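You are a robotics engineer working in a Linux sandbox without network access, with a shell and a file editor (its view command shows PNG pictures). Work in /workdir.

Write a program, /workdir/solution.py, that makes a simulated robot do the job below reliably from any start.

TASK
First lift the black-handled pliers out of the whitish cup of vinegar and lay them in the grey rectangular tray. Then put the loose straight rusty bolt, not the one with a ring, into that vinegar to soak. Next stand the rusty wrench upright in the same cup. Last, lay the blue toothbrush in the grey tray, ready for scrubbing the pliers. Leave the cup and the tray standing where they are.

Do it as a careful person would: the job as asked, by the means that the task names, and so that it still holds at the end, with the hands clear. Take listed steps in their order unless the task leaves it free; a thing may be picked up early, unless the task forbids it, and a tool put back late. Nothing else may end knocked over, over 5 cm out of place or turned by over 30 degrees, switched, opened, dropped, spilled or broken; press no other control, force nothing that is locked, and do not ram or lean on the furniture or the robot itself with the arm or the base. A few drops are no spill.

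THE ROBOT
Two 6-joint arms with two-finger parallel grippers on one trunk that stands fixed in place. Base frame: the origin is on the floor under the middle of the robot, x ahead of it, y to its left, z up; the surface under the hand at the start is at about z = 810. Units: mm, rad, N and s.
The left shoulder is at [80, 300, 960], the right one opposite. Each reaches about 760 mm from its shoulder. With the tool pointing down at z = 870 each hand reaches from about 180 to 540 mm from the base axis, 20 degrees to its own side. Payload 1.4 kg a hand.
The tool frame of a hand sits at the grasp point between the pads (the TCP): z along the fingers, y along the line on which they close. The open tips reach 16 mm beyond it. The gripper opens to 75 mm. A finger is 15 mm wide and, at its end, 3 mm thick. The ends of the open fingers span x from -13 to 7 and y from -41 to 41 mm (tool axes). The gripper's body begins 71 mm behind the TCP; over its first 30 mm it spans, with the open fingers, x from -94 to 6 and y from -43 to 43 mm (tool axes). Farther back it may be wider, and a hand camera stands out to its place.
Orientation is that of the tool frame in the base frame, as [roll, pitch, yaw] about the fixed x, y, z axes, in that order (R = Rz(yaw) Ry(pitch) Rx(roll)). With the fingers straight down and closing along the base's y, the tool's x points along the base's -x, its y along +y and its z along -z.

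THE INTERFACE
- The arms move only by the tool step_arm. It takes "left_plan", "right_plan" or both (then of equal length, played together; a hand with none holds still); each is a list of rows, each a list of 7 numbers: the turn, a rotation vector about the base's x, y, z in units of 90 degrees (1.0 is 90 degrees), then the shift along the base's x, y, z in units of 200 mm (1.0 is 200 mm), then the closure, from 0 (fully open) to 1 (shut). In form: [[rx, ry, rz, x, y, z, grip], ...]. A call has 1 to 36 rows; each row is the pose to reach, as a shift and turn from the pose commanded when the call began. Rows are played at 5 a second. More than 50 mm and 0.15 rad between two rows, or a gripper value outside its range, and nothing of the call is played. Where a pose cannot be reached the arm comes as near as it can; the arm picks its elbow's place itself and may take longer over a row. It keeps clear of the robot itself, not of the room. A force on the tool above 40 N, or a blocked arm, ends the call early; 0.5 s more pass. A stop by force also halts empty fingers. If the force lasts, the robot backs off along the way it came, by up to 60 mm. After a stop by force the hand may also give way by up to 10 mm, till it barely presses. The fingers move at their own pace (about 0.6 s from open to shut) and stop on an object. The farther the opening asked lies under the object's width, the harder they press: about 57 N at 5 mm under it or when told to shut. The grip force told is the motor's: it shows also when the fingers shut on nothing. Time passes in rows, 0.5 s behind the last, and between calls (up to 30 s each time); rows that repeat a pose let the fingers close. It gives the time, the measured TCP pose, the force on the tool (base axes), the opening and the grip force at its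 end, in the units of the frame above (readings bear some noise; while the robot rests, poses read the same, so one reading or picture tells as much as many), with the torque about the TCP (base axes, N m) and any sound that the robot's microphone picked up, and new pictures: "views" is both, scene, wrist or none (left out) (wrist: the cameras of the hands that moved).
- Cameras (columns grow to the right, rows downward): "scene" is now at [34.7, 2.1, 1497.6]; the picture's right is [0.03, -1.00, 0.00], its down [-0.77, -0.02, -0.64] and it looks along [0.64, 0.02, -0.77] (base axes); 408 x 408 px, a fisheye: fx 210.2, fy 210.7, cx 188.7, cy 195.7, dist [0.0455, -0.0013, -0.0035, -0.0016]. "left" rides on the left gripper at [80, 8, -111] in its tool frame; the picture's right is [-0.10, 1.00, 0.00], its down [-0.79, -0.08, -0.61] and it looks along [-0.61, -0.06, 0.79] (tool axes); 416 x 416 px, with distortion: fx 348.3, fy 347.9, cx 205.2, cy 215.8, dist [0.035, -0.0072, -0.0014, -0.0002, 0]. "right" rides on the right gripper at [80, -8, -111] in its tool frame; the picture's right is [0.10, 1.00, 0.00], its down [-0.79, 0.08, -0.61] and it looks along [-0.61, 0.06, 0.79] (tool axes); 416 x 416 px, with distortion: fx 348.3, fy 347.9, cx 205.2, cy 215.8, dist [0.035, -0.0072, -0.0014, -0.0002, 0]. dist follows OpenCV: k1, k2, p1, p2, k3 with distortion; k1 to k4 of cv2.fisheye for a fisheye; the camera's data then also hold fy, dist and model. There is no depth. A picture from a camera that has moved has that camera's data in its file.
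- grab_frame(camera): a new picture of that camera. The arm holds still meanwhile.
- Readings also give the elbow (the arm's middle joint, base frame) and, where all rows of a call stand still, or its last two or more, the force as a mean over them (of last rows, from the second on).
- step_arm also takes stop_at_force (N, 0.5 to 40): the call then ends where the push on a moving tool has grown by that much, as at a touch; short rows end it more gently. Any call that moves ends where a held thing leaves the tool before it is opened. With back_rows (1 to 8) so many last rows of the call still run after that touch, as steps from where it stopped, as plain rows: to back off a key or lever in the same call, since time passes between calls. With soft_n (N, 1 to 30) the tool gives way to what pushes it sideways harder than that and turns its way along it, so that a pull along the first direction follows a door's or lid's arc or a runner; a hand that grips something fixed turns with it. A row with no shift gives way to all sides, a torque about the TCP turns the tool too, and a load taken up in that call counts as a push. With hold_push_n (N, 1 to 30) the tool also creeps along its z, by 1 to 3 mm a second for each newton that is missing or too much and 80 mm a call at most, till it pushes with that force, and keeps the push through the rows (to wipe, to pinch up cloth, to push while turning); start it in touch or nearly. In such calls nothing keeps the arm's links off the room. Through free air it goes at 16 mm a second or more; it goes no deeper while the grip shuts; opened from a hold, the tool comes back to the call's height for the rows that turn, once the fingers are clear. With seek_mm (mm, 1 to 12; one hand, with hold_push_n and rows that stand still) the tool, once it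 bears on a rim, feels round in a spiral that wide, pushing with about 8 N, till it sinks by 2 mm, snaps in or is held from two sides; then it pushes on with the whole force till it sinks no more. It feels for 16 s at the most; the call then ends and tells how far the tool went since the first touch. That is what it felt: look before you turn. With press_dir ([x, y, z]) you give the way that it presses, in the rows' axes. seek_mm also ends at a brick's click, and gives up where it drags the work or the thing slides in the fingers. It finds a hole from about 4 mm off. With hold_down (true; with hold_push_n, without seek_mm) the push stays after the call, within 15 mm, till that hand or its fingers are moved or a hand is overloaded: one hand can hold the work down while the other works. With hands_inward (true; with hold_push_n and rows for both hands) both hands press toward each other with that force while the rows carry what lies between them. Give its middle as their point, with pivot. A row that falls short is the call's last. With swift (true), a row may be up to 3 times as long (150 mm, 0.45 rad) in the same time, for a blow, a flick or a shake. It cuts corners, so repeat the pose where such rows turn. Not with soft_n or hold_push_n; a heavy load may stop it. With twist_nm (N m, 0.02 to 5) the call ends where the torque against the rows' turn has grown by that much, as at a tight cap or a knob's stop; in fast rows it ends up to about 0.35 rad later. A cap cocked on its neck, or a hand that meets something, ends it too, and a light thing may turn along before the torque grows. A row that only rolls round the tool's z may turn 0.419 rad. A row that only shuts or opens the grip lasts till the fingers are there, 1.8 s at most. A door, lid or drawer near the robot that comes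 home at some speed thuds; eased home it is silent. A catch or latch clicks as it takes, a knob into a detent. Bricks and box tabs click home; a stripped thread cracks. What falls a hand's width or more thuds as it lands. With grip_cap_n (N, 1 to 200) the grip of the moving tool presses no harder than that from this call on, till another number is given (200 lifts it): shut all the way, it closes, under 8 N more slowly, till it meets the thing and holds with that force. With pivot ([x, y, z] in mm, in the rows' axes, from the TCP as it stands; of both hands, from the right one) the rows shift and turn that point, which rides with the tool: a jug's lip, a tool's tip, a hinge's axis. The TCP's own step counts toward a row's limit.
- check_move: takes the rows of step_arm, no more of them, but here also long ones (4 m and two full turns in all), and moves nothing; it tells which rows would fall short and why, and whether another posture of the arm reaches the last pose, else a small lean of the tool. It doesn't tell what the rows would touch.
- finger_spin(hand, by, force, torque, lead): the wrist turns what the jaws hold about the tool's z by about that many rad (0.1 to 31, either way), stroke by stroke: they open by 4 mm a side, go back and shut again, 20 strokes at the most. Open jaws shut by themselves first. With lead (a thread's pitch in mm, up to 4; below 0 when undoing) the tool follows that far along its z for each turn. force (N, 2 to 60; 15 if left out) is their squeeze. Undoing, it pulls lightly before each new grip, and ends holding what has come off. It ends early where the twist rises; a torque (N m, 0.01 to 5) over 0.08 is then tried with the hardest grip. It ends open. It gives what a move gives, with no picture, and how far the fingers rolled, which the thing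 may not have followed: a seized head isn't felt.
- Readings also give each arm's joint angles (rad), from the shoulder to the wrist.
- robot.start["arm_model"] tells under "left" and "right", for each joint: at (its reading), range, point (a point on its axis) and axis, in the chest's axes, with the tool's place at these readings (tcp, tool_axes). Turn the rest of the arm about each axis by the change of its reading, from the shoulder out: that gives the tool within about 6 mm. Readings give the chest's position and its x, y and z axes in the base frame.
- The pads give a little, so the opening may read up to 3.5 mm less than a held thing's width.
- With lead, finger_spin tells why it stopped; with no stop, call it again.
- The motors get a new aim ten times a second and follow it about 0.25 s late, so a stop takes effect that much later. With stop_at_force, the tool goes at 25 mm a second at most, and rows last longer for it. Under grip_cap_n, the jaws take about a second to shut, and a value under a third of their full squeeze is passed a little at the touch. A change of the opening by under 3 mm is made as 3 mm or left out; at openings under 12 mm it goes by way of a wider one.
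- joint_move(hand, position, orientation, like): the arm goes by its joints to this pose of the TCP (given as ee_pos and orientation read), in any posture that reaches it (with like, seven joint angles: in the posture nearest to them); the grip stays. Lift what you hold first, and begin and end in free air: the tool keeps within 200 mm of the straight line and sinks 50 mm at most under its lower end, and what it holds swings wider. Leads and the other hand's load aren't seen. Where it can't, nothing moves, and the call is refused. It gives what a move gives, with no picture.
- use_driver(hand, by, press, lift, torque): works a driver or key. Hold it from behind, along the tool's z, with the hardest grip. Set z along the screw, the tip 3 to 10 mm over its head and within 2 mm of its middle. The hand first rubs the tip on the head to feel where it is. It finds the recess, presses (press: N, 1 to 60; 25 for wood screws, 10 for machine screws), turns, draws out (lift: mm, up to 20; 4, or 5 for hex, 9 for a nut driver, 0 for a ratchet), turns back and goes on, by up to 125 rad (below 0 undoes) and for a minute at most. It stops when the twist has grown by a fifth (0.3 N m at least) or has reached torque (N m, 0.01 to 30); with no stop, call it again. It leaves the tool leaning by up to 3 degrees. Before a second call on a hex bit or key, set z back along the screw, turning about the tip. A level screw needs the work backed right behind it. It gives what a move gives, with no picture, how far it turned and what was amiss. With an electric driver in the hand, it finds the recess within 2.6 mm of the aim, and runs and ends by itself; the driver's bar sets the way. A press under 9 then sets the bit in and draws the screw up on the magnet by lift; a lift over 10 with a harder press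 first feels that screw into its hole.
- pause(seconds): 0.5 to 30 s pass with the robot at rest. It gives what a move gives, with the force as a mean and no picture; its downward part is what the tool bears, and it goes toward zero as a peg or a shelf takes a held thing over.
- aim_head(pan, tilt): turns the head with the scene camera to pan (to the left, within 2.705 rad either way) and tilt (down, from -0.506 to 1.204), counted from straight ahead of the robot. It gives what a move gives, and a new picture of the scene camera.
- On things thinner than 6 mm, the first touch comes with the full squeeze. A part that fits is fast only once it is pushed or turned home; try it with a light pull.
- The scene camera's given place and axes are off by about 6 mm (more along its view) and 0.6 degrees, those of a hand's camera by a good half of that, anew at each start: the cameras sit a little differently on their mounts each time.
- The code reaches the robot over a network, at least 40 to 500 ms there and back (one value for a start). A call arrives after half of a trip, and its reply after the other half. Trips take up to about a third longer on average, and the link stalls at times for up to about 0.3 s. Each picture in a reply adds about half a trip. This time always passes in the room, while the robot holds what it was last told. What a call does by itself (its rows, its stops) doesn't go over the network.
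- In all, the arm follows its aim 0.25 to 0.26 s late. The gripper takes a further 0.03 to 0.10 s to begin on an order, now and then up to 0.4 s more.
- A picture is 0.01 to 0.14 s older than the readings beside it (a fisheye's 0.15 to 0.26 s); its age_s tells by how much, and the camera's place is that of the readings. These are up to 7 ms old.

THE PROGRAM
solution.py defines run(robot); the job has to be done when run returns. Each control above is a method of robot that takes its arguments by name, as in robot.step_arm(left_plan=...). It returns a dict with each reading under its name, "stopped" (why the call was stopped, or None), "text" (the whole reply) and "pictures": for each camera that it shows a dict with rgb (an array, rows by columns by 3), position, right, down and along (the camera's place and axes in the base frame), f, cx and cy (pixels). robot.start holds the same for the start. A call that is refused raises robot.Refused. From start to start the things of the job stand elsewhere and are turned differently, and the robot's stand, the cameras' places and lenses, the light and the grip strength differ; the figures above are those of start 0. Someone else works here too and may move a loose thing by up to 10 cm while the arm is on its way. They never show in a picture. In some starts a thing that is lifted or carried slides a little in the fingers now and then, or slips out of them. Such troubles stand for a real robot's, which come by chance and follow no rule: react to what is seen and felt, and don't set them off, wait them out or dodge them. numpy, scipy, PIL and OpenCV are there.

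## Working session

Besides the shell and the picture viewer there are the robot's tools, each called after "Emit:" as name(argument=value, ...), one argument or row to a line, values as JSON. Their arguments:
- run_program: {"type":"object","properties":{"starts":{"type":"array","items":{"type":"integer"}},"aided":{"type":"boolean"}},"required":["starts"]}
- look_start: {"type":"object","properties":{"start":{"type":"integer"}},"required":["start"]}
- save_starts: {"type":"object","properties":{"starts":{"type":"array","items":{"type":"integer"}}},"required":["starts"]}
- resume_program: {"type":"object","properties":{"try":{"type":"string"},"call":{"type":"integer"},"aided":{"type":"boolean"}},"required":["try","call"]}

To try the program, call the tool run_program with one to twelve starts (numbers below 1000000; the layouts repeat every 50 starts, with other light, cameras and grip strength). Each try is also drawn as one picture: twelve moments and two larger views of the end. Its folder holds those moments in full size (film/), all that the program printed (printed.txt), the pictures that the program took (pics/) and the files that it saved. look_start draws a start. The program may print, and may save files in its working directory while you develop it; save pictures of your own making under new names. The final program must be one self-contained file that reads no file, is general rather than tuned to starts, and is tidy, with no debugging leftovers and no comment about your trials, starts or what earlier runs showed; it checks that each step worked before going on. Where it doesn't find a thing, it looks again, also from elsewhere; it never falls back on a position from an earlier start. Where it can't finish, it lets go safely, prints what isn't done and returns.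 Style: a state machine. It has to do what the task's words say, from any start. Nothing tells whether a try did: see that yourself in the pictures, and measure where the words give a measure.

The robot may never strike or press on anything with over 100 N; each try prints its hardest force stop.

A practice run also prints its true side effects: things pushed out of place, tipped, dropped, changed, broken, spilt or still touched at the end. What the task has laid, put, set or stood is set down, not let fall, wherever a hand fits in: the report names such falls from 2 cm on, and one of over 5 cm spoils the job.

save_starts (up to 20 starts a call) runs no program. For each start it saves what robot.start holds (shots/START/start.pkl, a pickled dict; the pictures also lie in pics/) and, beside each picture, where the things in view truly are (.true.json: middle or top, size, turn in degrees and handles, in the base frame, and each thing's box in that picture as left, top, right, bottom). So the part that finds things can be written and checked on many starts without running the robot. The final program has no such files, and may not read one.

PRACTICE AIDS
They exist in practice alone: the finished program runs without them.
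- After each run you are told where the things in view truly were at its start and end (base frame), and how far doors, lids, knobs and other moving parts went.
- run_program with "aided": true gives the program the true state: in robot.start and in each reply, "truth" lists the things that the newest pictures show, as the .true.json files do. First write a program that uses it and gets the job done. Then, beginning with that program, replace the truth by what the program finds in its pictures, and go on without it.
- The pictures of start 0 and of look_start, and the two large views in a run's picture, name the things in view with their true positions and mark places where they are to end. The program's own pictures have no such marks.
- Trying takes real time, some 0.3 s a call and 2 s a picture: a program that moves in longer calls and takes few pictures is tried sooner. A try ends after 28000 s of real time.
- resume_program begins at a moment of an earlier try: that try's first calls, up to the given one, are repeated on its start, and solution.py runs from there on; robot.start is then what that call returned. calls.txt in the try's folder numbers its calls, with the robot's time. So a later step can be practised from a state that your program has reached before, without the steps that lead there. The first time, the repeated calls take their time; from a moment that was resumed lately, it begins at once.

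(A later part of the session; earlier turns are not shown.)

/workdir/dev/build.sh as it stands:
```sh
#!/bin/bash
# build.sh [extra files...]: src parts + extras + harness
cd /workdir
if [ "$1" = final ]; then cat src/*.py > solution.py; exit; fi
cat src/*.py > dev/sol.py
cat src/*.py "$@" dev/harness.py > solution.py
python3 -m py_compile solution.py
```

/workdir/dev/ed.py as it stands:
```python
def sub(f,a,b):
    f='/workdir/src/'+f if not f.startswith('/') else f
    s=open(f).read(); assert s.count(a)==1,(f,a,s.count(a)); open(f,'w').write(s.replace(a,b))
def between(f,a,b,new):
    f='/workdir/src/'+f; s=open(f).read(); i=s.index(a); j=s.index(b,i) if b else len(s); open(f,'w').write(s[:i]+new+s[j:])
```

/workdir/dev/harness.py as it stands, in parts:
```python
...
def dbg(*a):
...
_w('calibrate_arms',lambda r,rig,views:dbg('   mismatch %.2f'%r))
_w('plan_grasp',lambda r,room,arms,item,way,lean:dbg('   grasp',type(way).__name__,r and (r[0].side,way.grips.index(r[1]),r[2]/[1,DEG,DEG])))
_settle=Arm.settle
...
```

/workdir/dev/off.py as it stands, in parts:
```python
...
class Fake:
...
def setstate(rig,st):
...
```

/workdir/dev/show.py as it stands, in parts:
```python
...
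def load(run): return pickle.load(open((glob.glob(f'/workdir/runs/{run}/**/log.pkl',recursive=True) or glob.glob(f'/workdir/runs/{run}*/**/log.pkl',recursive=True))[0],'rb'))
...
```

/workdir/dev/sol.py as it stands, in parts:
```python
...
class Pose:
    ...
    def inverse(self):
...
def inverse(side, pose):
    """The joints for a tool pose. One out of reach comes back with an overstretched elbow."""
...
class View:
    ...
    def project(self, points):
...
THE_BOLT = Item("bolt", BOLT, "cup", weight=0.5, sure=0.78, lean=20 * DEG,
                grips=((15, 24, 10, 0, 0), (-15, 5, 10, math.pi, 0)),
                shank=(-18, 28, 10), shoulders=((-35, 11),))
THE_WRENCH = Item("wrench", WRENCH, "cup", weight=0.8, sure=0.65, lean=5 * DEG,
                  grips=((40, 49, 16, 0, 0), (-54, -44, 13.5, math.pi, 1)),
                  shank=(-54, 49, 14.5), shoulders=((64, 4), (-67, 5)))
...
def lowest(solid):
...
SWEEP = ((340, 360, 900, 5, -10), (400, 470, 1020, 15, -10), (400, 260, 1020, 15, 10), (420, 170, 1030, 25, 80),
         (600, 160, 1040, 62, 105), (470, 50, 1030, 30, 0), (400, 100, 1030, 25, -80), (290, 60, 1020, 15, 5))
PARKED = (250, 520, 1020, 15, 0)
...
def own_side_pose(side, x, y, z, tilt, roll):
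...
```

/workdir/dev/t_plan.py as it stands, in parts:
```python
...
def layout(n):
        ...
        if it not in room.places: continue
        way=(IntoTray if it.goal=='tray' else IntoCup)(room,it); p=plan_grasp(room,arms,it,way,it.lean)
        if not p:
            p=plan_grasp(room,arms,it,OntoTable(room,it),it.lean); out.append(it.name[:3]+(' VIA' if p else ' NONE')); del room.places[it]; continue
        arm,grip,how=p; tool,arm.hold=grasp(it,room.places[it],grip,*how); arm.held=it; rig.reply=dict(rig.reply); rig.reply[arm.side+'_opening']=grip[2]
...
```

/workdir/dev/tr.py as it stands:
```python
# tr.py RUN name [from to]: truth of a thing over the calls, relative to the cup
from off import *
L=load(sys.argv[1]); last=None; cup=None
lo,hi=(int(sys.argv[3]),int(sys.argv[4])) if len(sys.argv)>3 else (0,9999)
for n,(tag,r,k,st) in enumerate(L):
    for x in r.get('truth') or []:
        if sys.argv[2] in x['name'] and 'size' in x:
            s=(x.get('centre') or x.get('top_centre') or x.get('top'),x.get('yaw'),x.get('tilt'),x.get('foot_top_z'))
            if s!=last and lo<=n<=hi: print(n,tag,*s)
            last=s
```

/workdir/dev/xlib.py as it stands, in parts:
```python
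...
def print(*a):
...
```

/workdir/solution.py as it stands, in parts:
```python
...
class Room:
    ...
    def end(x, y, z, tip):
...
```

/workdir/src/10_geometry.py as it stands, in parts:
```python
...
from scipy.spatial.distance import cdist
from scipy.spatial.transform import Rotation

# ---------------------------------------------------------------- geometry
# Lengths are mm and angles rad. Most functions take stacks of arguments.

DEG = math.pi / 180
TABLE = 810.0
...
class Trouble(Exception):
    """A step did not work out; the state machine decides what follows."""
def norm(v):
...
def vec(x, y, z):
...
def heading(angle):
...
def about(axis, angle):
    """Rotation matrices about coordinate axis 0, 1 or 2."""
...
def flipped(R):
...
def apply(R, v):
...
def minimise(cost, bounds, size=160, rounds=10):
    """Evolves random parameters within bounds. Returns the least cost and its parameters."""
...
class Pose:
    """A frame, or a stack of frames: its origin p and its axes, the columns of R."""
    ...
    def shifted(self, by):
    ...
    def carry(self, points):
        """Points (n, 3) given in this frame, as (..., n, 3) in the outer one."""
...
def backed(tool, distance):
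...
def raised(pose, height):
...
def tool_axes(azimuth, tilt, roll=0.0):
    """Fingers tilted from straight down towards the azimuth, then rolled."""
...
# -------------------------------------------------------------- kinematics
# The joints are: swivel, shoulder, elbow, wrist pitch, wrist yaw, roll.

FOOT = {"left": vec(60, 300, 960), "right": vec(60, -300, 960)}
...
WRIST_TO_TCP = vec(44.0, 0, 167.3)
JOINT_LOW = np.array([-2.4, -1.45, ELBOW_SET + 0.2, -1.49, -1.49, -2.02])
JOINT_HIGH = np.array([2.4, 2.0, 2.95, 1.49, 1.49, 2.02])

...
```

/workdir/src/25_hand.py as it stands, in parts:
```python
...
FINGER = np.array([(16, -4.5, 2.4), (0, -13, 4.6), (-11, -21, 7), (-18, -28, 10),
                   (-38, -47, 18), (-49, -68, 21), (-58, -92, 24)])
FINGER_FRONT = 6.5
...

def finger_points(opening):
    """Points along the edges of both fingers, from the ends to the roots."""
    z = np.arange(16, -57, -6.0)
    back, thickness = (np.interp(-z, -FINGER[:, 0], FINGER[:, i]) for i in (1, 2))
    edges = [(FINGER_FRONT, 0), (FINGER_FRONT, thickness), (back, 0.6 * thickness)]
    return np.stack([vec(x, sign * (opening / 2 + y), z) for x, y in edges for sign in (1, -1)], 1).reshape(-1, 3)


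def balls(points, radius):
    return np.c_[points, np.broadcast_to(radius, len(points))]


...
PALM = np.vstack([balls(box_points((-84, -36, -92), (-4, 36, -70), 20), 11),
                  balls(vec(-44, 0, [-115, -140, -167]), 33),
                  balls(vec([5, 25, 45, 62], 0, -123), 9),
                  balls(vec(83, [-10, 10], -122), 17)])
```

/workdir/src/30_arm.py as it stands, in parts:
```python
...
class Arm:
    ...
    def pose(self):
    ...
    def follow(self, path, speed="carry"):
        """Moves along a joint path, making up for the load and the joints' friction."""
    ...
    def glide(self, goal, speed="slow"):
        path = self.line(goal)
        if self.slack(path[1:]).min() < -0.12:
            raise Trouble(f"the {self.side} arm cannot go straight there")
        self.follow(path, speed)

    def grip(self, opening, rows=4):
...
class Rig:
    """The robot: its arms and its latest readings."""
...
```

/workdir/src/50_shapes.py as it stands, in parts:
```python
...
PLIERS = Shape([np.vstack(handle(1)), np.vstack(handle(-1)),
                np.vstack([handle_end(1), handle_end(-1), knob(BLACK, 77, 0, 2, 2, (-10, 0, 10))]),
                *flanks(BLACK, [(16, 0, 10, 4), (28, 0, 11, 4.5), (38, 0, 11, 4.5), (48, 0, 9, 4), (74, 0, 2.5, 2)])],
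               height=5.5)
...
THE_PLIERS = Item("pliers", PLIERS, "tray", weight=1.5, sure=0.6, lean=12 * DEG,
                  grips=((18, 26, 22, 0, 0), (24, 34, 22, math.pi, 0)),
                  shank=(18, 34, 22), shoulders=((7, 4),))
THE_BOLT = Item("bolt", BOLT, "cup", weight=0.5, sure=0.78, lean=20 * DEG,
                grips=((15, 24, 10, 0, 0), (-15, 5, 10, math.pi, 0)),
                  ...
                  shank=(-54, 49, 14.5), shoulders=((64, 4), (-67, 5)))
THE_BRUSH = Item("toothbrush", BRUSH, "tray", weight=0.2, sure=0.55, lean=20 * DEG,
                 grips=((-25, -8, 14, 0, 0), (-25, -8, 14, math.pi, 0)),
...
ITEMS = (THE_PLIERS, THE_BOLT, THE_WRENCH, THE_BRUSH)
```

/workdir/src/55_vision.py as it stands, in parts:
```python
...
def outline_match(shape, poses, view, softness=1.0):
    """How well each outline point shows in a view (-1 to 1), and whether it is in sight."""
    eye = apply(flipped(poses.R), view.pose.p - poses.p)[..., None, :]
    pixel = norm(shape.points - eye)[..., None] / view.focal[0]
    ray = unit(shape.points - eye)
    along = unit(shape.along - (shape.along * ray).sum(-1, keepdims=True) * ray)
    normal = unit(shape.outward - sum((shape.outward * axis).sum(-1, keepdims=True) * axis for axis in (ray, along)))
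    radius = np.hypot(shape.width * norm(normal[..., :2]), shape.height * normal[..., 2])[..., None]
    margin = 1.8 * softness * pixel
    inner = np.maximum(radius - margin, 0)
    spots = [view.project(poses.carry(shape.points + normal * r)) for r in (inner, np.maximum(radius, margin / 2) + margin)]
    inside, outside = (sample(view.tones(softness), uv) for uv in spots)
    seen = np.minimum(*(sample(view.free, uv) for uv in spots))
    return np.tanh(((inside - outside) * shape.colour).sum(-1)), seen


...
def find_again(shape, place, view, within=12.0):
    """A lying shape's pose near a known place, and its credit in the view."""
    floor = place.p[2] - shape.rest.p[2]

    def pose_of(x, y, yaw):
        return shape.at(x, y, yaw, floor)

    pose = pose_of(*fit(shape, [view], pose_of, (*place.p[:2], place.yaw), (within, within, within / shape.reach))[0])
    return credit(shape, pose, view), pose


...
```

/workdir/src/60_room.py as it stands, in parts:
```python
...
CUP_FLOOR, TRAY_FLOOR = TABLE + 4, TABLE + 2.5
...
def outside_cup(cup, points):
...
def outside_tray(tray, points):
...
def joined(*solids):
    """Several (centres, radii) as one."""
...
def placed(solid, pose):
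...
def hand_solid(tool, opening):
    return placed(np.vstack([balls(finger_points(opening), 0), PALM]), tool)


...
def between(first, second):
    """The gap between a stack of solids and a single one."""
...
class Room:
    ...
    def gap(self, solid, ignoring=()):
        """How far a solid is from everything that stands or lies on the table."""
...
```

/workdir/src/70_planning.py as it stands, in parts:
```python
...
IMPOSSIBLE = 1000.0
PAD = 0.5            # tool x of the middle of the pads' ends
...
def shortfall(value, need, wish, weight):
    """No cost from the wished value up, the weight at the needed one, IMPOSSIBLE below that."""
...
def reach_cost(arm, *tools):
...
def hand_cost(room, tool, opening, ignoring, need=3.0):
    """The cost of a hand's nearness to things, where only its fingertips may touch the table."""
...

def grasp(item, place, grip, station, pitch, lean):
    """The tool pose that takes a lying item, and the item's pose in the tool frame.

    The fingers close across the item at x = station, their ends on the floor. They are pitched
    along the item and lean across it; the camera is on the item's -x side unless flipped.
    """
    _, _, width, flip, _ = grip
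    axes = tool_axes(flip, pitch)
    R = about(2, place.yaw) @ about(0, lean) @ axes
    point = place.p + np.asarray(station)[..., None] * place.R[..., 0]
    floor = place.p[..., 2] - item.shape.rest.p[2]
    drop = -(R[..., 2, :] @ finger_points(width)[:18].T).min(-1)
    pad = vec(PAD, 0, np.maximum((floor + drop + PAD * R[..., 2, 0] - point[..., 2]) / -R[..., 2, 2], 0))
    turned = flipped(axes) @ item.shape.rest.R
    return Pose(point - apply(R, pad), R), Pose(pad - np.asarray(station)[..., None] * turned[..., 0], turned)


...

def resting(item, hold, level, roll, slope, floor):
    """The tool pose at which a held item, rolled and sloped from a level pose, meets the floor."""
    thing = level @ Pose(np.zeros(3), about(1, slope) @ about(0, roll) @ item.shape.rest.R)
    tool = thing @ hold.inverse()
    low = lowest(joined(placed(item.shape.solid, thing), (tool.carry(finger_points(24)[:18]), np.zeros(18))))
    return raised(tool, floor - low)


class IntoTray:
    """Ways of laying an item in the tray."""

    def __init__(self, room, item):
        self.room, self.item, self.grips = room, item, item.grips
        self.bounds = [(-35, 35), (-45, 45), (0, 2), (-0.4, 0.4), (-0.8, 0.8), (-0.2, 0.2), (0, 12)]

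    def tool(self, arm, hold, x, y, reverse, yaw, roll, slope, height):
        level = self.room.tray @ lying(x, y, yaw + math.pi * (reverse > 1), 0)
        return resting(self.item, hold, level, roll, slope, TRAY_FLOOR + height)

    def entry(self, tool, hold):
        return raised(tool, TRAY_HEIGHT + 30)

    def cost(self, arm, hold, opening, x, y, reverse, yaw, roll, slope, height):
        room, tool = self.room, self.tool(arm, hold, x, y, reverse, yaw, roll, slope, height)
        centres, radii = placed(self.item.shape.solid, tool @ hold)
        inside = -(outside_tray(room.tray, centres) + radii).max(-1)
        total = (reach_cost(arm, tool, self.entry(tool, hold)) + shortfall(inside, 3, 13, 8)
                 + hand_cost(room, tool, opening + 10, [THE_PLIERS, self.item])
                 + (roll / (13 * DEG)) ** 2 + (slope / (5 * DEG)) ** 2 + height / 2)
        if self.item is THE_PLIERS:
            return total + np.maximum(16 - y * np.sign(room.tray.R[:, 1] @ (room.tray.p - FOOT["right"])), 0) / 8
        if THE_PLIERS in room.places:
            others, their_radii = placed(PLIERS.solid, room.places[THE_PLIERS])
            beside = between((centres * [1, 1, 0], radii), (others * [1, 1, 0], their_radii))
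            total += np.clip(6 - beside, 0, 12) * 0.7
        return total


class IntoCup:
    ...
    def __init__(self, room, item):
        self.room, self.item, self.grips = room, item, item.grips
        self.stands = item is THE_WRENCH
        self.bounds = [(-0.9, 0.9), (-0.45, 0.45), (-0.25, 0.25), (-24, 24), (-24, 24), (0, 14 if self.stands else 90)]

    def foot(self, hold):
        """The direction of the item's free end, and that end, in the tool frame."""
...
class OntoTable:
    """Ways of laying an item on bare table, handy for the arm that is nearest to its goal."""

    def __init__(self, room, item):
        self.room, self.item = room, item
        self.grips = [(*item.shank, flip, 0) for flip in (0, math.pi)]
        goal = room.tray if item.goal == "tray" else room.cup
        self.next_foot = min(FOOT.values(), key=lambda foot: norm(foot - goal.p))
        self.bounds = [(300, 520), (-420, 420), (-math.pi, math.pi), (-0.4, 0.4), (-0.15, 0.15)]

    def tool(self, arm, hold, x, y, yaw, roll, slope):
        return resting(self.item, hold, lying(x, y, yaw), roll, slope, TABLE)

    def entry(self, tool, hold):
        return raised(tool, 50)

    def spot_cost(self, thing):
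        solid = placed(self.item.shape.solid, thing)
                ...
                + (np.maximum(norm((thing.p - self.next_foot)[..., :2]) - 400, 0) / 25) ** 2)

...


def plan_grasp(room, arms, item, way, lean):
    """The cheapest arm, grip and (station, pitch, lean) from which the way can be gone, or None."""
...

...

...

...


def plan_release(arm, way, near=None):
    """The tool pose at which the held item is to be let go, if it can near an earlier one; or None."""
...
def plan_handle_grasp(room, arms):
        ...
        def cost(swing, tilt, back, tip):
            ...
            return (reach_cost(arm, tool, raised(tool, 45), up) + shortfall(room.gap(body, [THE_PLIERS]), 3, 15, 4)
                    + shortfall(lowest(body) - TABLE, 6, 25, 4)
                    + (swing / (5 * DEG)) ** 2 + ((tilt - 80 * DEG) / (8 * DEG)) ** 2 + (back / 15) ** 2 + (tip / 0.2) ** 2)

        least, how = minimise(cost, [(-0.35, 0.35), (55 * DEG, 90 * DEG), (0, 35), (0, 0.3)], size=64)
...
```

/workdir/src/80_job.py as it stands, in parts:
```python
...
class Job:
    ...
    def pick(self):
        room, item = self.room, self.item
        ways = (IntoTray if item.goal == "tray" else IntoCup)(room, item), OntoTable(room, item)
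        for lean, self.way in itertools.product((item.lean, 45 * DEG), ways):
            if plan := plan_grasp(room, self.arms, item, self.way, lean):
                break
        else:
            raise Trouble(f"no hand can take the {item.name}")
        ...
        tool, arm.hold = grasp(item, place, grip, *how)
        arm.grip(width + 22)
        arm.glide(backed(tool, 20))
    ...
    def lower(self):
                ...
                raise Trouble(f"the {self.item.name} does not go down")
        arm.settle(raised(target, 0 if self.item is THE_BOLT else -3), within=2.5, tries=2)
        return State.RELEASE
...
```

```bash
cd /workdir/dev && python3 - <<'EOF'
from ed import *
sub('10_geometry.py','''# The joints are: swivel, shoulder, elbow, wrist pitch, wrist yaw, roll.
''','''# The joints are: swivel, shoulder, elbow, wrist pitch, wrist yaw, roll. The trunk limits the swivel.
''')
sub('10_geometry.py','np.array([-2.4, -1.45,','np.array([-1.32, -1.45,')
sub('10_geometry.py','np.array([2.4, 2.0,','np.array([1.32, 2.0,')
between('25_hand.py','def finger_points(','def balls(','''def finger_points(opening):
    """Points along the edges of both fingers, from the ends to the roots."""
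    z = np.arange(16, -57, -6.0)[:, None]
    back, thickness = (np.interp(-z, -FINGER[:, 0], FINGER[:, i]) for i in (1, 2))
    x = np.where([1, 1, 1, 1, 0, 0], FINGER_FRONT, back)
    y = (np.asarray(opening)[..., None, None] / 2 + thickness * [0, 0, 1, 1, 0.6, 0.6]) * [1, -1, 1, -1, 1, -1]
    return vec(x, y, z).reshape(np.shape(opening) + (-1, 3))


''')
sub('60_room.py','''    return placed(np.vstack([balls(finger_points(opening), 0), PALM]), tool)
''','''    fingers = tool.carry(finger_points(opening))
    return joined((fingers, np.zeros(fingers.shape[-2])), placed(PALM, tool))
''')
between('70_planning.py','def grasp(item','def resting(','''def grasp(item, place, grip, station, pitch, lean, skew):
    """The tool pose that takes a lying item, and the item's pose in the tool frame.

    The fingers close across the item at x = station, their ends on the floor. They are pitched
    along the item and lean across it; the camera is on the item's -x side unless flipped.
    Fingers that stand askew turn the item by that angle as they close.
    """
    _, _, width, flip, _ = grip
    axes = tool_axes(flip, pitch)
    R = about(2, place.yaw + skew) @ about(0, lean) @ axes
    point = place.p + np.asarray(station)[..., None] * place.R[..., 0]
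    floor = place.p[..., 2] - item.shape.rest.p[2]
    drop = -(R[..., 2, :] @ finger_points(width)[:18].T).min(-1)
    pad = vec(PAD, 0, np.maximum((floor + drop + PAD * R[..., 2, 0] - point[..., 2]) / -R[..., 2, 2], 0))
    turned = flipped(axes) @ item.shape.rest.R
    return Pose(point - apply(R, pad), R), Pose(pad - np.asarray(station)[..., None] * turned[..., 0], turned)


def opening_for(width, lean, skew):
    """How far the fingers open for an item. Leaning ones stay close to it, or the upper would ride over it."""
    return (width + np.maximum(22 - 45 * np.abs(lean), 13) + 12 * np.abs(np.sin(skew))) / np.cos(skew)


def grasp_cost(room, arm, item, place, grip, station, pitch, lean, skew):
    tool, hold = grasp(item, place, grip, station, pitch, lean, skew)
    opening = opening_for(grip[2], lean, skew)
    depth = hold.p[..., 2] + station * hold.R[..., 2, 0]
    x, _, z = np.moveaxis(hold.carry(np.array([(x, 0, s * h) for x, h in item.shoulders for s in (1, -1)])), -1, 0)
    beside = np.maximum(x - FINGER_FRONT, np.interp(-z, -FINGER[:, 0], FINGER[:, 1]) - x).min(-1)
    total = (grip[4] + reach_cost(arm, tool, backed(tool, 75), raised(tool, 50)) + shortfall(beside, 1.5, 5, 2)
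             + hand_cost(room, tool, opening, [item]) + shortfall(-depth, -17, -12, 12)
             + (pitch / (25 * DEG)) ** 2 + (2 * lean / item.lean) ** 2 + (skew / (20 * DEG)) ** 2)
    if skew.any():
        fingers = tool.carry(finger_points(opening)[:, :24]), np.zeros(24)
        total += (shortfall(between(fingers, placed(item.shape.solid, place)), 3, 6, 2)
                  + shortfall(room.gap(placed(item.shape.solid, tool @ hold), [item]), -10, 5, 12))
    return total


''')
between('70_planning.py','def plan_grasp(','def plan_release(','''def plan_grasp(room, arms, item, way, lean, skew):
    """The cheapest arm, grip and (station, pitch, lean, skew) from which the way can be gone, or None."""
    place, plans = room.places[item], []
    for arm, grip in itertools.product(arms, way.grips):
        bounds = [grip[:2], (-30 * DEG, 52 * DEG), (-lean, lean), (-skew, skew)]

        def taking(*how):
            return grasp_cost(room, arm, item, place, grip, *how)

        def both(*how):
            hold = grasp(item, place, grip, *how[:4])[1]
            return taking(*how[:4]) + way.cost(arm, hold, grip[2], *how[4:])

        if minimise(taking, bounds, size=96, rounds=5)[0] < IMPOSSIBLE:
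            cost, how = minimise(both, bounds + way.bounds, rounds=14)
            plans.append((cost, arm, grip, how[:4]))
    best = min(plans, key=lambda plan: plan[0], default=[IMPOSSIBLE])
    return best[1:] if best[0] < IMPOSSIBLE else None


''')
sub('80_job.py','''        ways = (IntoTray if item.goal == "tray" else IntoCup)(room, item), OntoTable(room, item)
        for lean, self.way in itertools.product((item.lean, 45 * DEG), ways):
            if plan := plan_grasp(room, self.arms, item, self.way, lean):
                break
''','''        to_goal, aside = (IntoTray if item.goal == "tray" else IntoCup)(room, item), OntoTable(room, item)
        for self.way, lean, skew in ((to_goal, item.lean, 0), (aside, item.lean, 0),
                                     (aside, item.lean, 55 * DEG), (aside, 2.5 * item.lean, 55 * DEG)):
            if plan := plan_grasp(room, self.arms, item, self.way, lean, skew):
                break
''')
sub('80_job.py','arm.grip(width + 22)','arm.grip(opening_for(width, *how[2:]))')
sub('50_shapes.py','sure=0.78, lean=20 * DEG','sure=0.78, lean=13 * DEG')
sub('50_shapes.py','sure=0.55, lean=20 * DEG','sure=0.55, lean=14 * DEG')
sub('/workdir/dev/harness.py',"lambda r,room,arms,item,way,lean:","lambda r,room,arms,item,way,lean,skew:")
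sub('/workdir/dev/harness.py',"r[2]/[1,DEG,DEG]","r[2]/[1,DEG,DEG,DEG]")
sub('/workdir/dev/t_plan.py',"way,it.lean)\n        if not p","way,it.lean,0)\n        if not p")
sub('/workdir/dev/t_plan.py',"OntoTable(room,it),it.lean)","OntoTable(room,it),it.lean,0)")
EOF
./build.sh; cat > t_moved3.py <<'EOF'
from t_plan import *
from collections import Counter
rng=np.random.default_rng(int(sys.argv[1])); C=Counter(); ex=[]
for n in range(int(sys.argv[1]),35,2):
    rig,room=layout(n); arms=list(rig.arms.values())
    room.places[THE_PLIERS]=PLIERS.at(*room.tray.p[:2],room.tray.yaw,TRAY_FLOOR)
    for it in ITEMS[1:]:
        if it not in room.places: continue
        home=room.places[it]; k=0
        while k<10:
            q=home.shifted(rng.uniform(45,130)*heading(rng.uniform(0,7))); p=it.shape.at(*q.p[:2],rng.uniform(0,7))
            solid=placed(it.shape.solid,p); g=room.gap(solid,[it])
            if g<1 or outside_tray(room.tray,p.p)<0 or outside_cup(room.cup,p.p)<0 or solid[0][:,0].min()<265: continue
            k+=1; room.places[it]=p; res='none'
            for name,lean,skew in (('plain',it.lean,0),('skew',it.lean,55*DEG),('lean',2.5*it.lean,55*DEG)):
                r=min((minimise(lambda *h:grasp_cost(room,arm,it,p,grip,*h),[grip[:2],(-30*DEG,52*DEG),(-lean,lean),(-skew,skew)],size=96,rounds=5) for arm,grip in itertools.product(arms,OntoTable(room,it).grips)),key=lambda r:r[0])
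                if r[0]<IMPOSSIBLE: res=name; break
            C[it.name,res]+=1
            if res!='plain': ex.append((n,it.name,res,p.p[:2].round(),round(p.yaw/DEG),round(g),(r[1]/[1,DEG,DEG,DEG]).round()))
        del room.places[it]
print(sorted(C.items()))
for e in ex: print(*e)
EOF
(OMP_NUM_THREADS=1 python3 t_moved3.py 0 > /tmp/a0 & OMP_NUM_THREADS=1 python3 t_moved3.py 1 >/tmp/a1; wait); cat /tmp/a0 /tmp/a1 | cut -c1-250
```

```text
[(('bolt', 'lean'), 2), (('bolt', 'plain'), 176), (('bolt', 'skew'), 2), (('toothbrush', 'plain'), 180), (('wrench', 'plain'), 174), (('wrench', 'skew'), 6)]
8 wrench skew [641. 270.] -88 21 [  6. -26.   3.  22.]
8 wrench skew [617. 261.] 87 12 [-37. -24.  -0.  21.]
18 bolt skew [614.  76.] 134 11 [ -7.  39. -12.  43.]
18 bolt skew [629.  61.] 45 36 [ -2.  45.  -0. -28.]
18 wrench skew [608. 343.] 95 72 [-49. -22.  -1.  19.]
18 wrench skew [598. 264.] 54 8 [ 12.  23.  -0. -18.]
26 bolt lean [570.  19.] -24 6 [23. 10. 30. -5.]
26 wrench skew [606. 238.] -87 56 [-14. -21.   0.  18.]
28 bolt lean [ 532. -222.] 85 1 [ 28.   9. -21. -55.]
28 wrench skew [609.  51.] -95 38 [-42. -27.   2.  17.]
[(('bolt', 'lean'), 2), (('bolt', 'plain'), 168), (('toothbrush', 'plain'), 168), (('toothbrush', 'skew'), 2), (('wrench', 'plain'), 169), (('wrench', 'skew'), 1)]
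1 wrench skew [601. 212.] -101 37 [-54. -20.   1. -19.]
1 toothbrush skew [ 644. -376.] -95 52 [-63. -25.   8. -21.]
9 bolt lean [733. -78.] 89 52 [ -3.  49. -27. -40.]
9 bolt lean [735. -36.] 3 42 [-4. 50. 32. -9.]
9 toothbrush skew [ 672. -182.] -73 108 [ 0. 46.  0. 44.]
```

```bash
cd /workdir/dev && (OMP_NUM_THREADS=1 python3 t_plan.py 0 > /tmp/p0 & OMP_NUM_THREADS=1 python3 t_plan.py 1 >/tmp/p1; wait); cat /tmp/p0 /tmp/p1 | grep -o "[a-z]* VIA\|[a-z]* NONE\|[a-z]* NOREL\|Trace.*\|no room\|out of reach" | sort | uniq -c; cat /tmp/p0 /tmp/p1 | grep -o "bol [lr][01] p[-0-9]* l[-0-9]*" | awk '{print $4}' | tr '\n' ' '; wc -l /tmp/p0 /tmp/p1 | tail -1; python3 - <<'EOF'
import sys; sys.path.insert(0,'/workdir/dev')
from sol import *
print([round(float(inverse('left',own_side_pose('left',*s))[0]),2) for s in (*SWEEP,PARKED)])
EOF
```

```text
      6 bol VIA
l-1 l2 l-3 l6 l3 l13 l2 l-2 l0 l-5 l1 l2 l0 l-4 l2 l0 l0 l-1 l-6 l-2 l13 l0 l-4 l2 l1 l13 l-1 l-3 l0   35 total
[0.24, 0.48, -0.14, -0.48, -0.36, -0.55, -0.4, -0.82, 0.86]
```

```bash
cd /workdir/dev && cat > inject2.py <<'EOF'

# ---- dev: force a skewed first grip of each item (own test of that path), and drop the wrench over the cup once
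_SEEN=set(); _pg=plan_grasp; _min=minimise
def plan_grasp(room,arms,item,way,lean,skew):
    global minimise
    if item in _SEEN or item is THE_PLIERS: return _pg(room,arms,item,way,lean,skew)
    if not skew: return None
    _SEEN.add(item); s=1 if len(_SEEN)%2 else -1
    def m(cost,bounds,**k): return _min(cost,bounds[:3]+[tuple(sorted((s*38*DEG,s*52*DEG)))]+bounds[4:],**k)
    minimise=m
    try: return _pg(room,arms,item,way,lean,skew)
    finally: minimise=_min
_insp=Job.inspect; _DROP=[1]
def _insp2(self):
    if isinstance(self.way,IntoCup) and self.item is THE_WRENCH and _DROP:
        _DROP.pop(); arm=self.arm; held,arm.held=arm.held,None; arm.grip(40); arm.grip(0); arm.held=held
        raise Trouble('injected slip')
    return _insp(self)
Job.inspect=_insp2
EOF
./build.sh dev/inject2.py
```

```text
(no output)
```

Emit:
run_program(
  starts=[26,27,29],
  aided=true,
)

```text
start 26: the program ran to its end; ended at 596 s after 219 calls; force stops 0; side effects: none; picture: runs/024_start26/film.png
truly, at the start (base frame, mm): long-nose pliers middle [591.0, 59.0, 889.0], turned -155.0 degrees; soaking tray middle [563.0, -214.0, 832.0], turned 82.0 degrees; coach bolt middle [448.0, -23.0, 822.0], turned 59.0 degrees; fish print cup middle [580.0, 65.0, 877.0], turned -90.0 degrees; old wrench middle [529.0, 224.0, 814.0], turned -91.0 degrees; blue toothbrush middle [369.0, -314.0, 818.0], turned -160.0 degrees; eye bolt middle [620.0, 355.0, 814.0], turned -60.0 degrees; pliers handle middle [582.0, 83.0, 893.0], turned to -0.0 degrees (shut 0.0, open 42.0); green toothbrush middle [590.0, -550.0, 818.0], turned -70.0 degrees; dry leaf scrap middle [727.0, 225.0, 811.0], turned -90.0 degrees; rinse cup middle [810.0, -245.0, 877.0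], turned -60.0 degrees; plain cup middle [800.0, 405.0, 877.0], turned -90.0 degrees
truly, at the end (base frame, mm): long-nose pliers middle [595.0, -232.0, 819.0], turned -95.0 degrees; soaking tray middle [561.0, -214.0, 832.0], turned 82.0 degrees; fish print cup middle [579.0, 66.0, 877.0], turned -89.0 degrees; old wrench middle [584.0, 54.0, 893.0], turned -43.0 degrees; soak cup top [579.0, 66.0, 814.0], turned -89.0 degrees; blue toothbrush middle [542.0, -218.0, 822.0], turned 95.0 degrees; green toothbrush middle [590.0, -550.0, 818.0], turned -70.0 degrees
truly, parts that move: pliers handle turns from 0 (shut) to 42 (open) degrees: -0 at the start, -0 to -0 on the way, -0 at the end; dial turns from 0 (shut) to 355 (open) degrees: 0 at the start, 0 to 0 on the way, 0 at the end
Done: the pliers into the tray.
Trouble in PICK: the fingers closed to 0 mm on the bolt.
Done: the bolt into the cup.
Trouble in PICK: the left arm stopped in row 7 (left hand): the held thing left the tool; the commanded pose is now the measured one.
Trouble in INSPECT: injected slip.
Done: the wrench into the cup.
Trouble in CARRY: the right arm stopped in row 9 (right hand): the held thing left the tool; the commanded pose is now the measured one.
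Done: the toothbrush into the tray.

start 27: the program ran to its end; ended at 652 s after 242 calls; force stops 0; side effects: none; picture: runs/024_start27/film.png
truly, at the start (base frame, mm): long-nose pliers middle [472.0, 54.0, 889.0], turned -155.0 degrees; soaking tray middle [501.0, -159.0, 832.0], turned 97.0 degrees; coach bolt middle [312.0, -214.0, 821.0], turned -163.0 degrees; fish print cup middle [461.0, 60.0, 877.0], turned -90.0 degrees; old wrench middle [348.0, 153.0, 814.0], turned 114.0 degrees; blue toothbrush middle [350.0, -457.0, 818.0], turned -81.0 degrees; eye bolt middle [501.0, 350.0, 814.0], turned -60.0 degrees; hinge middle [514.0, 476.0, 813.0], turned -15.0 degrees; pliers handle middle [463.0, 78.0, 893.0], turned to -0.0 degrees (shut 0.0, open 42.0); rinse cup middle [691.0, -250.0, 877.0], turned -60.0 degrees; plain cup middle [681.0, 400.0, 877.0], turned -90.0 degrees
truly, at the end (base frame, mm): long-nose pliers middle [534.0, -173.0, 819.0], turned -77.0 degrees; soaking tray middle [501.0, -159.0, 832.0], turned 97.0 degrees; fish print cup middle [461.0, 60.0, 877.0], turned -90.0 degrees; old wrench middle [429.0, 65.0, 899.0], turned -8.0 degrees; blue toothbrush middle [478.0, -169.0, 822.0], turned 107.0 degrees; hinge middle [514.0, 476.0, 813.0], turned -15.0 degrees; eye bolt middle [501.0, 350.0, 814.0], turned -60.0 degrees; green toothbrush middle [590.0, -600.0, 818.0], turned -70.0 degrees
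truly, parts that move: pliers handle turns from 0 (shut) to 42 (open) degrees: -0 at the start, -0 to -0 on the way, -0 at the end; dial turns from 0 (shut) to 355 (open) degrees: 0 at the start, 0 to 0 on the way, 0 at the end
Done: the pliers into the tray.
Trouble in CARRY: the left arm stopped in row 9 (left hand): the held thing left the tool; the commanded pose is now the measured one.
Trouble in PICK: the right arm stopped in row 7 (right hand): the held thing left the tool; the commanded pose is now the measured one.
Done: the bolt into the cup.
Trouble in INSPECT: injected slip.
Done: the wrench into the cup.
Done: the toothbrush into the tray.

start 29: the program ran to its end; ended at 773 s after 257 calls; force stops 0; side effects: none; picture: runs/024_start29/film.png
truly, at the start (base frame, mm): long-nose pliers middle [540.0, 54.0, 889.0], turned -155.0 degrees; soaking tray middle [556.0, -207.0, 832.0], turned 84.0 degrees; coach bolt middle [327.0, -167.0, 822.0], turned 26.0 degrees; fish print cup middle [529.0, 60.0, 877.0], turned -90.0 degrees; old wrench middle [386.0, 93.0, 814.0], turned -126.0 degrees; soak cup top [529.0, 60.0, 814.0], turned -90.0 degrees; blue toothbrush middle [410.0, -364.0, 818.0], turned -74.0 degrees; eye bolt middle [569.0, 350.0, 814.0], turned -60.0 degrees; pliers handle middle [531.0, 78.0, 893.0], turned to -0.0 degrees (shut 0.0, open 42.0); hinge middle [582.0, 476.0, 813.0], turned -15.0 degrees; dry leaf scrap middle [727.0, 175.0, 811.0], turned -90.0 degrees; rinse cup middle [759.0, -250.0, 877.0], turned -60.0 degrees; plain cup middle [749.0, 400.0, 877.0], turned -90.0 degrees
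truly, at the end (base frame, mm): long-nose pliers middle [582.0, -196.0, 819.0], turned -91.0 degrees; soaking tray middle [550.0, -207.0, 832.0], turned 84.0 degrees; fish print cup middle [529.0, 60.0, 877.0], turned -90.0 degrees; old wrench middle [511.0, 61.0, 893.0], turned -48.0 degrees; soak cup top [529.0, 60.0, 814.0], turned -90.0 degrees; blue toothbrush middle [530.0, -211.0, 822.0], turned 97.0 degrees; green toothbrush middle [590.0, -600.0, 818.0], turned -70.0 degrees; hinge middle [582.0, 476.0, 813.0], turned -15.0 degrees; eye bolt middle [569.0, 350.0, 814.0], turned -60.0 degrees
truly, parts that move: pliers handle turns from 0 (shut) to 42 (open) degrees: -0 at the start, -0 to -0 on the way, -0 at the end; dial turns from 0 (shut) to 355 (open) degrees: 0 at the start, 0 to 0 on the way, 0 at the end
Done: the pliers into the tray.
Trouble in PICK: the left arm stopped in row 7 (left hand): the held thing left the tool; the commanded pose is now the measured one.
Done: the bolt into the cup.
Trouble in INSPECT: injected slip.
Done: the wrench into the cup.
Done: the toothbrush into the tray.
```

```bash
cd /workdir/dev && OMP_NUM_THREADS=1 python3 rep.py 024 | cut -c1-220; for s in 26 27 29; do echo == $s; grep -h "grasp.*(\|closed to\|TROUBLE\|held" ../runs/024_start$s/dbg.txt | grep -v PLIERS | sed 's/TROUBLE the .* arm stopped.*/SLIP/; s/array//; s/ *#[0-9]* held [A-Z]* \([0-9.]*\) .*chg/ held \1 chg/' | tr -s ' ' | tr '\n' ';' | sed 's/; grasp/\n grasp/g' | cut -c1-170; echo; done
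```

```text
26  WDYsPcls P!sPccls P!sPc!s PclsPc!sPcls F | held .66 .87 .86 .52 .70 | incup .60 .78 | wr 98 [808.0, 979.0] bolt [806.0, 890.0] br [814.0, 831.0]
27  WDYsPcls Pc!sP!sPcls PclsPc!s PclsPcls F | held .66 .75 .83 .41 .65 | incup .61 .76 | wr 101 [812.0, 985.0] bolt [810.0, 897.0] br [814.0, 831.0]
29  WDYsPcls PclsPclsP!sPccls PcclsPc!s PclsPcls F | held .71 .85 .81 .82 .82 .80 .78 .63 .68 | incup .62 .76 | wr 113 [810.0, 975.0] bolt [809.0, 897.0] br [814.0, 831.0]
== 26
 closed to 62.6
 grasp IntoTray ('right', 0, ([20. , -0.6, -1.9, 0. ])); closed to 20.0
 grasp OntoTable ('left', 1, ([ 3.7, 15.7, -1.2, 38. ])); closed to 0.0; TROUBLE the fingers closed to 0 mm on the bolt
 grasp IntoCup ('right', 0, ([ 16.9, -16.5, -12.9, 0. ])); closed to 8.5; held 0.87 chg 8; held 0.86 chg 1
 grasp OntoTable ('left', 1, ([-54. , 12.2, -0. , -38. ])); closed to 12.2; STOP 132 stopped in row 7 (left hand): the held thing left the tool; the commanded pose is now
 grasp IntoCup ('left', 0, ([ 47.7, -15.8, -1. , 0. ])); closed to 17.0; closed to 0.0; TROUBLE injected slip
 grasp OntoTable ('right', 1, ([-9.4, -1.1, 0.4, 38. ])); closed to 10.8; held 0.52 chg 4
 grasp IntoTray ('right', 1, ([-18.6, -2.2, 1.5, 0. ])); closed to 13.3; STOP 190 stopped in row 9 (right hand): the held thing left the tool; the commanded pose is now t
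 grasp IntoTray ('right', 1, ([-8.3, 1.9, 0.5, 0. ])); closed to 12.2; held 0.70 chg 5;

== 27
 closed to 63.4
 grasp IntoTray ('right', 0, ([18.9, 1.2, -0.3, 0. ])); closed to 20.4
 grasp OntoTable ('left', 0, ([14.9, 36.7, 3.3, 38. ])); closed to 8.5; STOP 94 stopped in row 9 (left hand): the held thing left the tool; the commanded pose is now the 
 grasp IntoCup ('right', 0, ([ 24. , -27.1, 1.7, 0. ])); closed to 8.5; STOP 110 stopped in row 7 (right hand): the held thing left the tool; the commanded pose is now th
 grasp IntoCup ('right', 0, ([ 24. , -29.6, 1. , 0. ])); closed to 8.7; held 0.75 chg 4
 grasp OntoTable ('left', 1, ([-31.5, 0.4, 0.1, -38. ])); closed to 11.9; held 0.83 chg 6
 grasp IntoCup ('left', 1, ([-52.4, -8.1, -0.1, 0. ])); closed to 13.2; closed to 0.0; TROUBLE injected slip
 grasp OntoTable ('right', 0, ([-49.6, 1.2, -0.4, 38. ])); closed to 14.0; held 0.41 chg 2
 grasp IntoTray ('right', 0, ([-12.2, 5.1, -1.3, 0. ])); closed to 12.3; held 0.65 chg 3;

== 29
 closed to 63.1
 grasp IntoTray ('right', 0, ([21.4, -4.3, 0.1, 0. ])); closed to 20.0
 grasp OntoTable ('left', 1, ([-1.6, 26.2, -2.6, 38. ])); closed to 8.8; held 0.85 chg 2
 grasp OntoTable ('left', 1, ([15.8, 0.9, -0.1, 0. ])); closed to 8.8; held 0.81 chg 2
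 grasp IntoCup ('left', 0, ([ 24. , -28.8, 1.7, 0. ])); closed to 8.8; STOP 129 stopped in row 7 (left hand): the held thing left the tool; the commanded pose is now the 
 grasp IntoCup ('left', 0, ([ 24. , -29.4, 3.3, 0. ])); closed to 8.6; held 0.82 chg 9; held 0.82 chg 1
 grasp OntoTable ('left', 1, ([ 35.2, 1.2, 0.3, -38. ])); closed to 13.6; held 0.80 chg 13; held 0.78 chg 1
 grasp IntoCup ('left', 1, ([-52.8, 6.3, 0. , 0. ])); closed to 12.5; closed to 0.0; TROUBLE injected slip
 grasp OntoTable ('right', 0, ([-54. , 6.8, 1.4, 39.2])); closed to 14.1; held 0.63 chg 4
 grasp IntoTray ('right', 0, ([-16.5, 0.1, -0.2, 0. ])); closed to 13.0; held 0.68 chg 5;
```

```bash
cd /workdir && dev/build.sh final && awk 'length>120{print FILENAME": "FNR": "$0}' src/*.py; python3 - <<'EOF'
import ast,re,collections
src=open('/workdir/solution.py').read(); t=ast.parse(src)
names=collections.Counter(re.findall(r'[A-Za-z_]\w*',src))
defs=set()
for n in ast.walk(t):
    if isinstance(n,(ast.FunctionDef,ast.ClassDef)): defs.add(n.name)
    elif isinstance(n,ast.Name) and isinstance(n.ctx,ast.Store): defs.add(n.id)
    elif isinstance(n,ast.Attribute) and isinstance(n.ctx,ast.Store): defs.add(n.attr)
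    elif isinstance(n,ast.alias): defs.add(n.asname or n.name)
print('used once:',[d for d in defs if names[d]<2])
for f in ast.walk(t):
    if isinstance(f,ast.FunctionDef):
        loads={n.id for n in ast.walk(f) if isinstance(n,ast.Name) and isinstance(n.ctx,ast.Load)}
        st={n.id for n in ast.walk(f) if isinstance(n,ast.Name) and isinstance(n.ctx,ast.Store)}|{a.arg for a in f.args.args}
        u=st-loads-{'_','self'}
        if u: print(f.name,u)
print([ (m.start(),src[m.end():m.end()+30]) for m in re.finditer(r'\n\n\n\n',src)])
print(re.findall(r'[^\n]\n\n# -----[^\n]*',src))
EOF
grep -n "find_again(\|speed=\|\"carry\"\|margin=" src/*.py | cut -c1-140
```

```text
src/55_vision.py: 13:     spots = [view.project(poses.carry(shape.points + normal * r)) for r in (inner, np.maximum(radius, margin / 2) + margin)]
src/70_planning.py: 329:                     + (swing / (5 * DEG)) ** 2 + ((tilt - 80 * DEG) / (8 * DEG)) ** 2 + (back / 15) ** 2 + (tip / 0.2) ** 2)
used once: ['inspect', 'seek', '__post_init__', 'draw', 'choose', '__matmul__', 'recover', 'give_up', 'release', 'pick', 'finish', '__getitem__']
tool {'arm'}
entry {'hold'}
tool {'arm'}
entry {'hold'}
[]
['n\n\n# ---------------------------------------------------------------- geometry']
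src/25_hand.py:24:def mask_hand(view, tool, opening, margin=4):
src/30_arm.py:8:SPEED = {"fast": 34.0, "carry": 24.0, "slow": 9.0}          # mm per row
src/30_arm.py:27:        mask_hand(self.lens, self.read_pose(), FULL_OPENING, margin=14)
src/30_arm.py:121:    def follow(self, path, speed="carry"):
src/30_arm.py:165:    def glide(self, goal, speed="slow"):
src/55_vision.py:114:def find_again(shape, place, view, within=12.0):
src/80_job.py:80:        arm.follow(plan_path(self.room, arm, arm.solve(pose)), "carry" if arm.held else "fast")
src/80_job.py:140:        score, place = find_again(shape, before, view)
src/80_job.py:299:        score, place = find_again(item.shape, room.places[item], arm.look())
```

```bash
cd /workdir/dev && python3 - <<'EOF'
from ed import *
sub('55_vision.py','''    inner = np.maximum(radius - margin, 0)
    spots = [view.project(poses.carry(shape.points + normal * r)) for r in (inner, np.maximum(radius, margin / 2) + margin)]
''','''    inner, outer = np.maximum(radius - margin, 0), np.maximum(radius, margin / 2) + margin
    spots = [view.project(poses.carry(shape.points + normal * r)) for r in (inner, outer)]
''')
sub('70_planning.py','''                    + shortfall(lowest(body) - TABLE, 6, 25, 4)
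                    + (swing / (5 * DEG)) ** 2 + ((tilt - 80 * DEG) / (8 * DEG)) ** 2 + (back / 15) ** 2 + (tip / 0.2) ** 2)
''','''                    + shortfall(lowest(body) - TABLE, 6, 25, 4) + (swing / (5 * DEG)) ** 2
                    + ((tilt - 80 * DEG) / (8 * DEG)) ** 2 + (back / 15) ** 2 + (tip / 0.2) ** 2)
''')
sub('30_arm.py','def glide(self, goal, speed="slow"):','def glide(self, goal):')
sub('30_arm.py','        self.follow(path, speed)\n','        self.follow(path, "slow")\n')
sub('30_arm.py','def follow(self, path, speed="carry"):','def follow(self, path, speed):')
sub('55_vision.py','def find_again(shape, place, view, within=12.0):','def find_again(shape, place, view):')
sub('55_vision.py','(within, within, within / shape.reach))[0])','(12, 12, 12 / shape.reach))[0])')
sub('10_geometry.py','import Rotation\n\n# ---','import Rotation\n\n\n# ---')
EOF
./build.sh; cat > t_wr.py <<'EOF'
from off import *
for d in sorted(glob.glob('/workdir/runs/02[0-35-9]*')):
    run=os.path.basename(d); L=load(run); rig=Rig(Fake(L[0][1])); T={}; out=None; lastg=None
    txt=open(d+'/dbg.txt').read().splitlines()
    for n,(tag,r,k,st) in enumerate(L):
        setstate(rig,st)
        for x in r.get('truth') or []: T[x['name']]=x
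        if 'left_ee_pos' in r: rig.reply=r
        s='left' if 'left_plan' in k else 'right'
        if tag=='lower' and st[s]['held']=='wrench' and T['old wrench']['centre'][2]>880:
            a=rig.arms[s]; th=a.pose@Pose(*st[s]['hold']); up=th.R[:,0]*np.sign(th.R[2,0]); cup=st['room']['cup'][0]; foot=th.p-88*up-cup
            w=T['old wrench']; b=T['coach bolt']; c=np.array(T['fish print cup']['centre'])
            out='%s ring%s foot %s z%.0f lean %s flat %s | true mid %s'%(run,'DN' if th.R[2,0]>0 else 'UP',foot[:2].round(),foot[2],(up[:2]/DEG).round(),a.pose.R[:2,0].round(1),(np.array(w['centre'])-c)[:3].round()+[0,0,877])
    w=T['old wrench']
    if out:
        mid=np.array(w['centre'])-T['fish print cup']['centre']
        if norm(mid[:2])<29 or len(sys.argv)>1: print(out,'-> end',mid[:2].round(),w['centre'][2])
        else: print('ok',out.split()[1],end='; ')
EOF
OMP_NUM_THREADS=1 python3 t_wr.py | sed 's/\(ok ring..; \)\+/[&]\n/g' | awk '/^\[ok/{n=gsub(/ringDN/,""); m=gsub(/ringUP/,""); D+=n; U+=m; next} NF{print} END{print "ok DN",D,"UP",U}' | cut -c1-190
```

```text
021_start30 ringDN foot [-23.  -2.] z11 lean [-9. -1.] flat [0.2 0. ] | true mid [-36.   1. 910.] -> end [  7. -10.] 892.0
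022_start28 ringUP foot [-17.   8.] z11 lean [-9.  4.] flat [ 0.1 -0. ] | true mid [-31.  13. 907.] -> end [ -3. -20.] 894.0
022_start52 ringUP foot [ 17. -14.] z10 lean [ 7. -5.] flat [-0.1  0.1] | true mid [ 24. -21. 907.] -> end [-16.  -6.] 893.0
023_start27 ringUP foot [-21.  10.] z13 lean [-8.  4.] flat [ 0. -0.] | true mid [-34.  13. 907.] -> end [  6. -14.] 892.0
ok DN 3 UP 15
```

```bash
cd /workdir/dev && OMP_NUM_THREADS=1 python3 t_wr.py all > /tmp/wr.txt; python3 - <<'EOF'
import re,numpy as np
R=[]
for l in open('/tmp/wr.txt'):
    v=[float(x) for x in re.findall(r'-?\d+\.?\d*',l.split(' ',1)[1])]
    R.append((v[9],'DN' in l,round(np.hypot(v[7],v[8])),round(np.hypot(v[3],v[4])),round(np.hypot(v[10],v[11])),v[12]))
print(len(R)); print(' '.join('%d%s/r%d/l%d%s'%(r[0],'d' if r[1] else '',r[2],r[3],'*' if r[4]<25 else '') for r in sorted(R)))
EOF
for r in 021_start30 022_start52; do OMP_NUM_THREADS=1 python3 tr.py $r 'old wrench' | grep -A4 "lower" | tail -6; done
```

```text
22
900/r31/l9 903/r35/l8 904/r35/l8 904/r36/l8 904d/r32/l9 905/r32/l9 905/r34/l9 905/r35/l9 906/r30/l10 906/r35/l9 906/r35/l9 907/r32/l9* 907/r34/l9 907/r34/l10* 907/r35/l9 907/r36/l9* 907d/r33/l9 908/r36/l9 909/r31/l9 910/r34/l7 910d/r36/l9* 911d/r32/l8
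132 lower [621.0, 111.0, 1007.0] -162.0 99 [920.0, 1094.0]
133 lower [620.0, 111.0, 958.0] -162.0 99 [871.0, 1045.0]
134 lower [621.0, 111.0, 919.0] -166.0 99 [832.0, 1006.0]
135 lower [621.0, 111.0, 910.0] -165.0 99 [823.0, 997.0]
137 release [666.0, 98.0, 892.0] -35.0 62 [813.0, 971.0]
129 lower [603.0, 133.0, 960.0] 144.0 82 [874.0, 1047.0]
130 lower [604.0, 133.0, 914.0] 145.0 82 [828.0, 1001.0]
131 lower [604.0, 133.0, 907.0] 146.0 81 [821.0, 994.0]
132 release [602.0, 133.0, 905.0] 147.0 81 [818.0, 992.0]
133 release [592.0, 126.0, 897.0] 72.0 85 [809.0, 986.0]
134 release [564.0, 148.0, 893.0] -9.0 112 [810.0, 977.0]
```

```bash
cd /workdir/dev && python3 - <<'EOF'
from ed import *
sub('70_planning.py','''class IntoTray:
    """Ways of laying an item in the tray."""
''','''# The three ways of setting an item down are alike in form. Each has the grips that suit it, the
# bounds of its parameters, the tool pose and the cost for these, the entry pose from which the
# tool goes straight down, and how much farther it then presses on so that the item is in touch.

class IntoTray:
    """Ways of laying an item in the tray."""
    press = 3
''')
sub('70_planning.py','''        self.stands = item is THE_WRENCH
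''','''        self.stands = item is THE_WRENCH
        self.press = 9 if self.stands else 0
''')
sub('70_planning.py','''handy for the arm that is nearest to its goal."""
''','''handy for the arm that is nearest to its goal."""
    press = 3
''')
sub('80_job.py','raised(target, 0 if self.item is THE_BOLT else -3)','raised(target, -self.way.press)')
EOF
./build.sh
```

```text
(no output)
```

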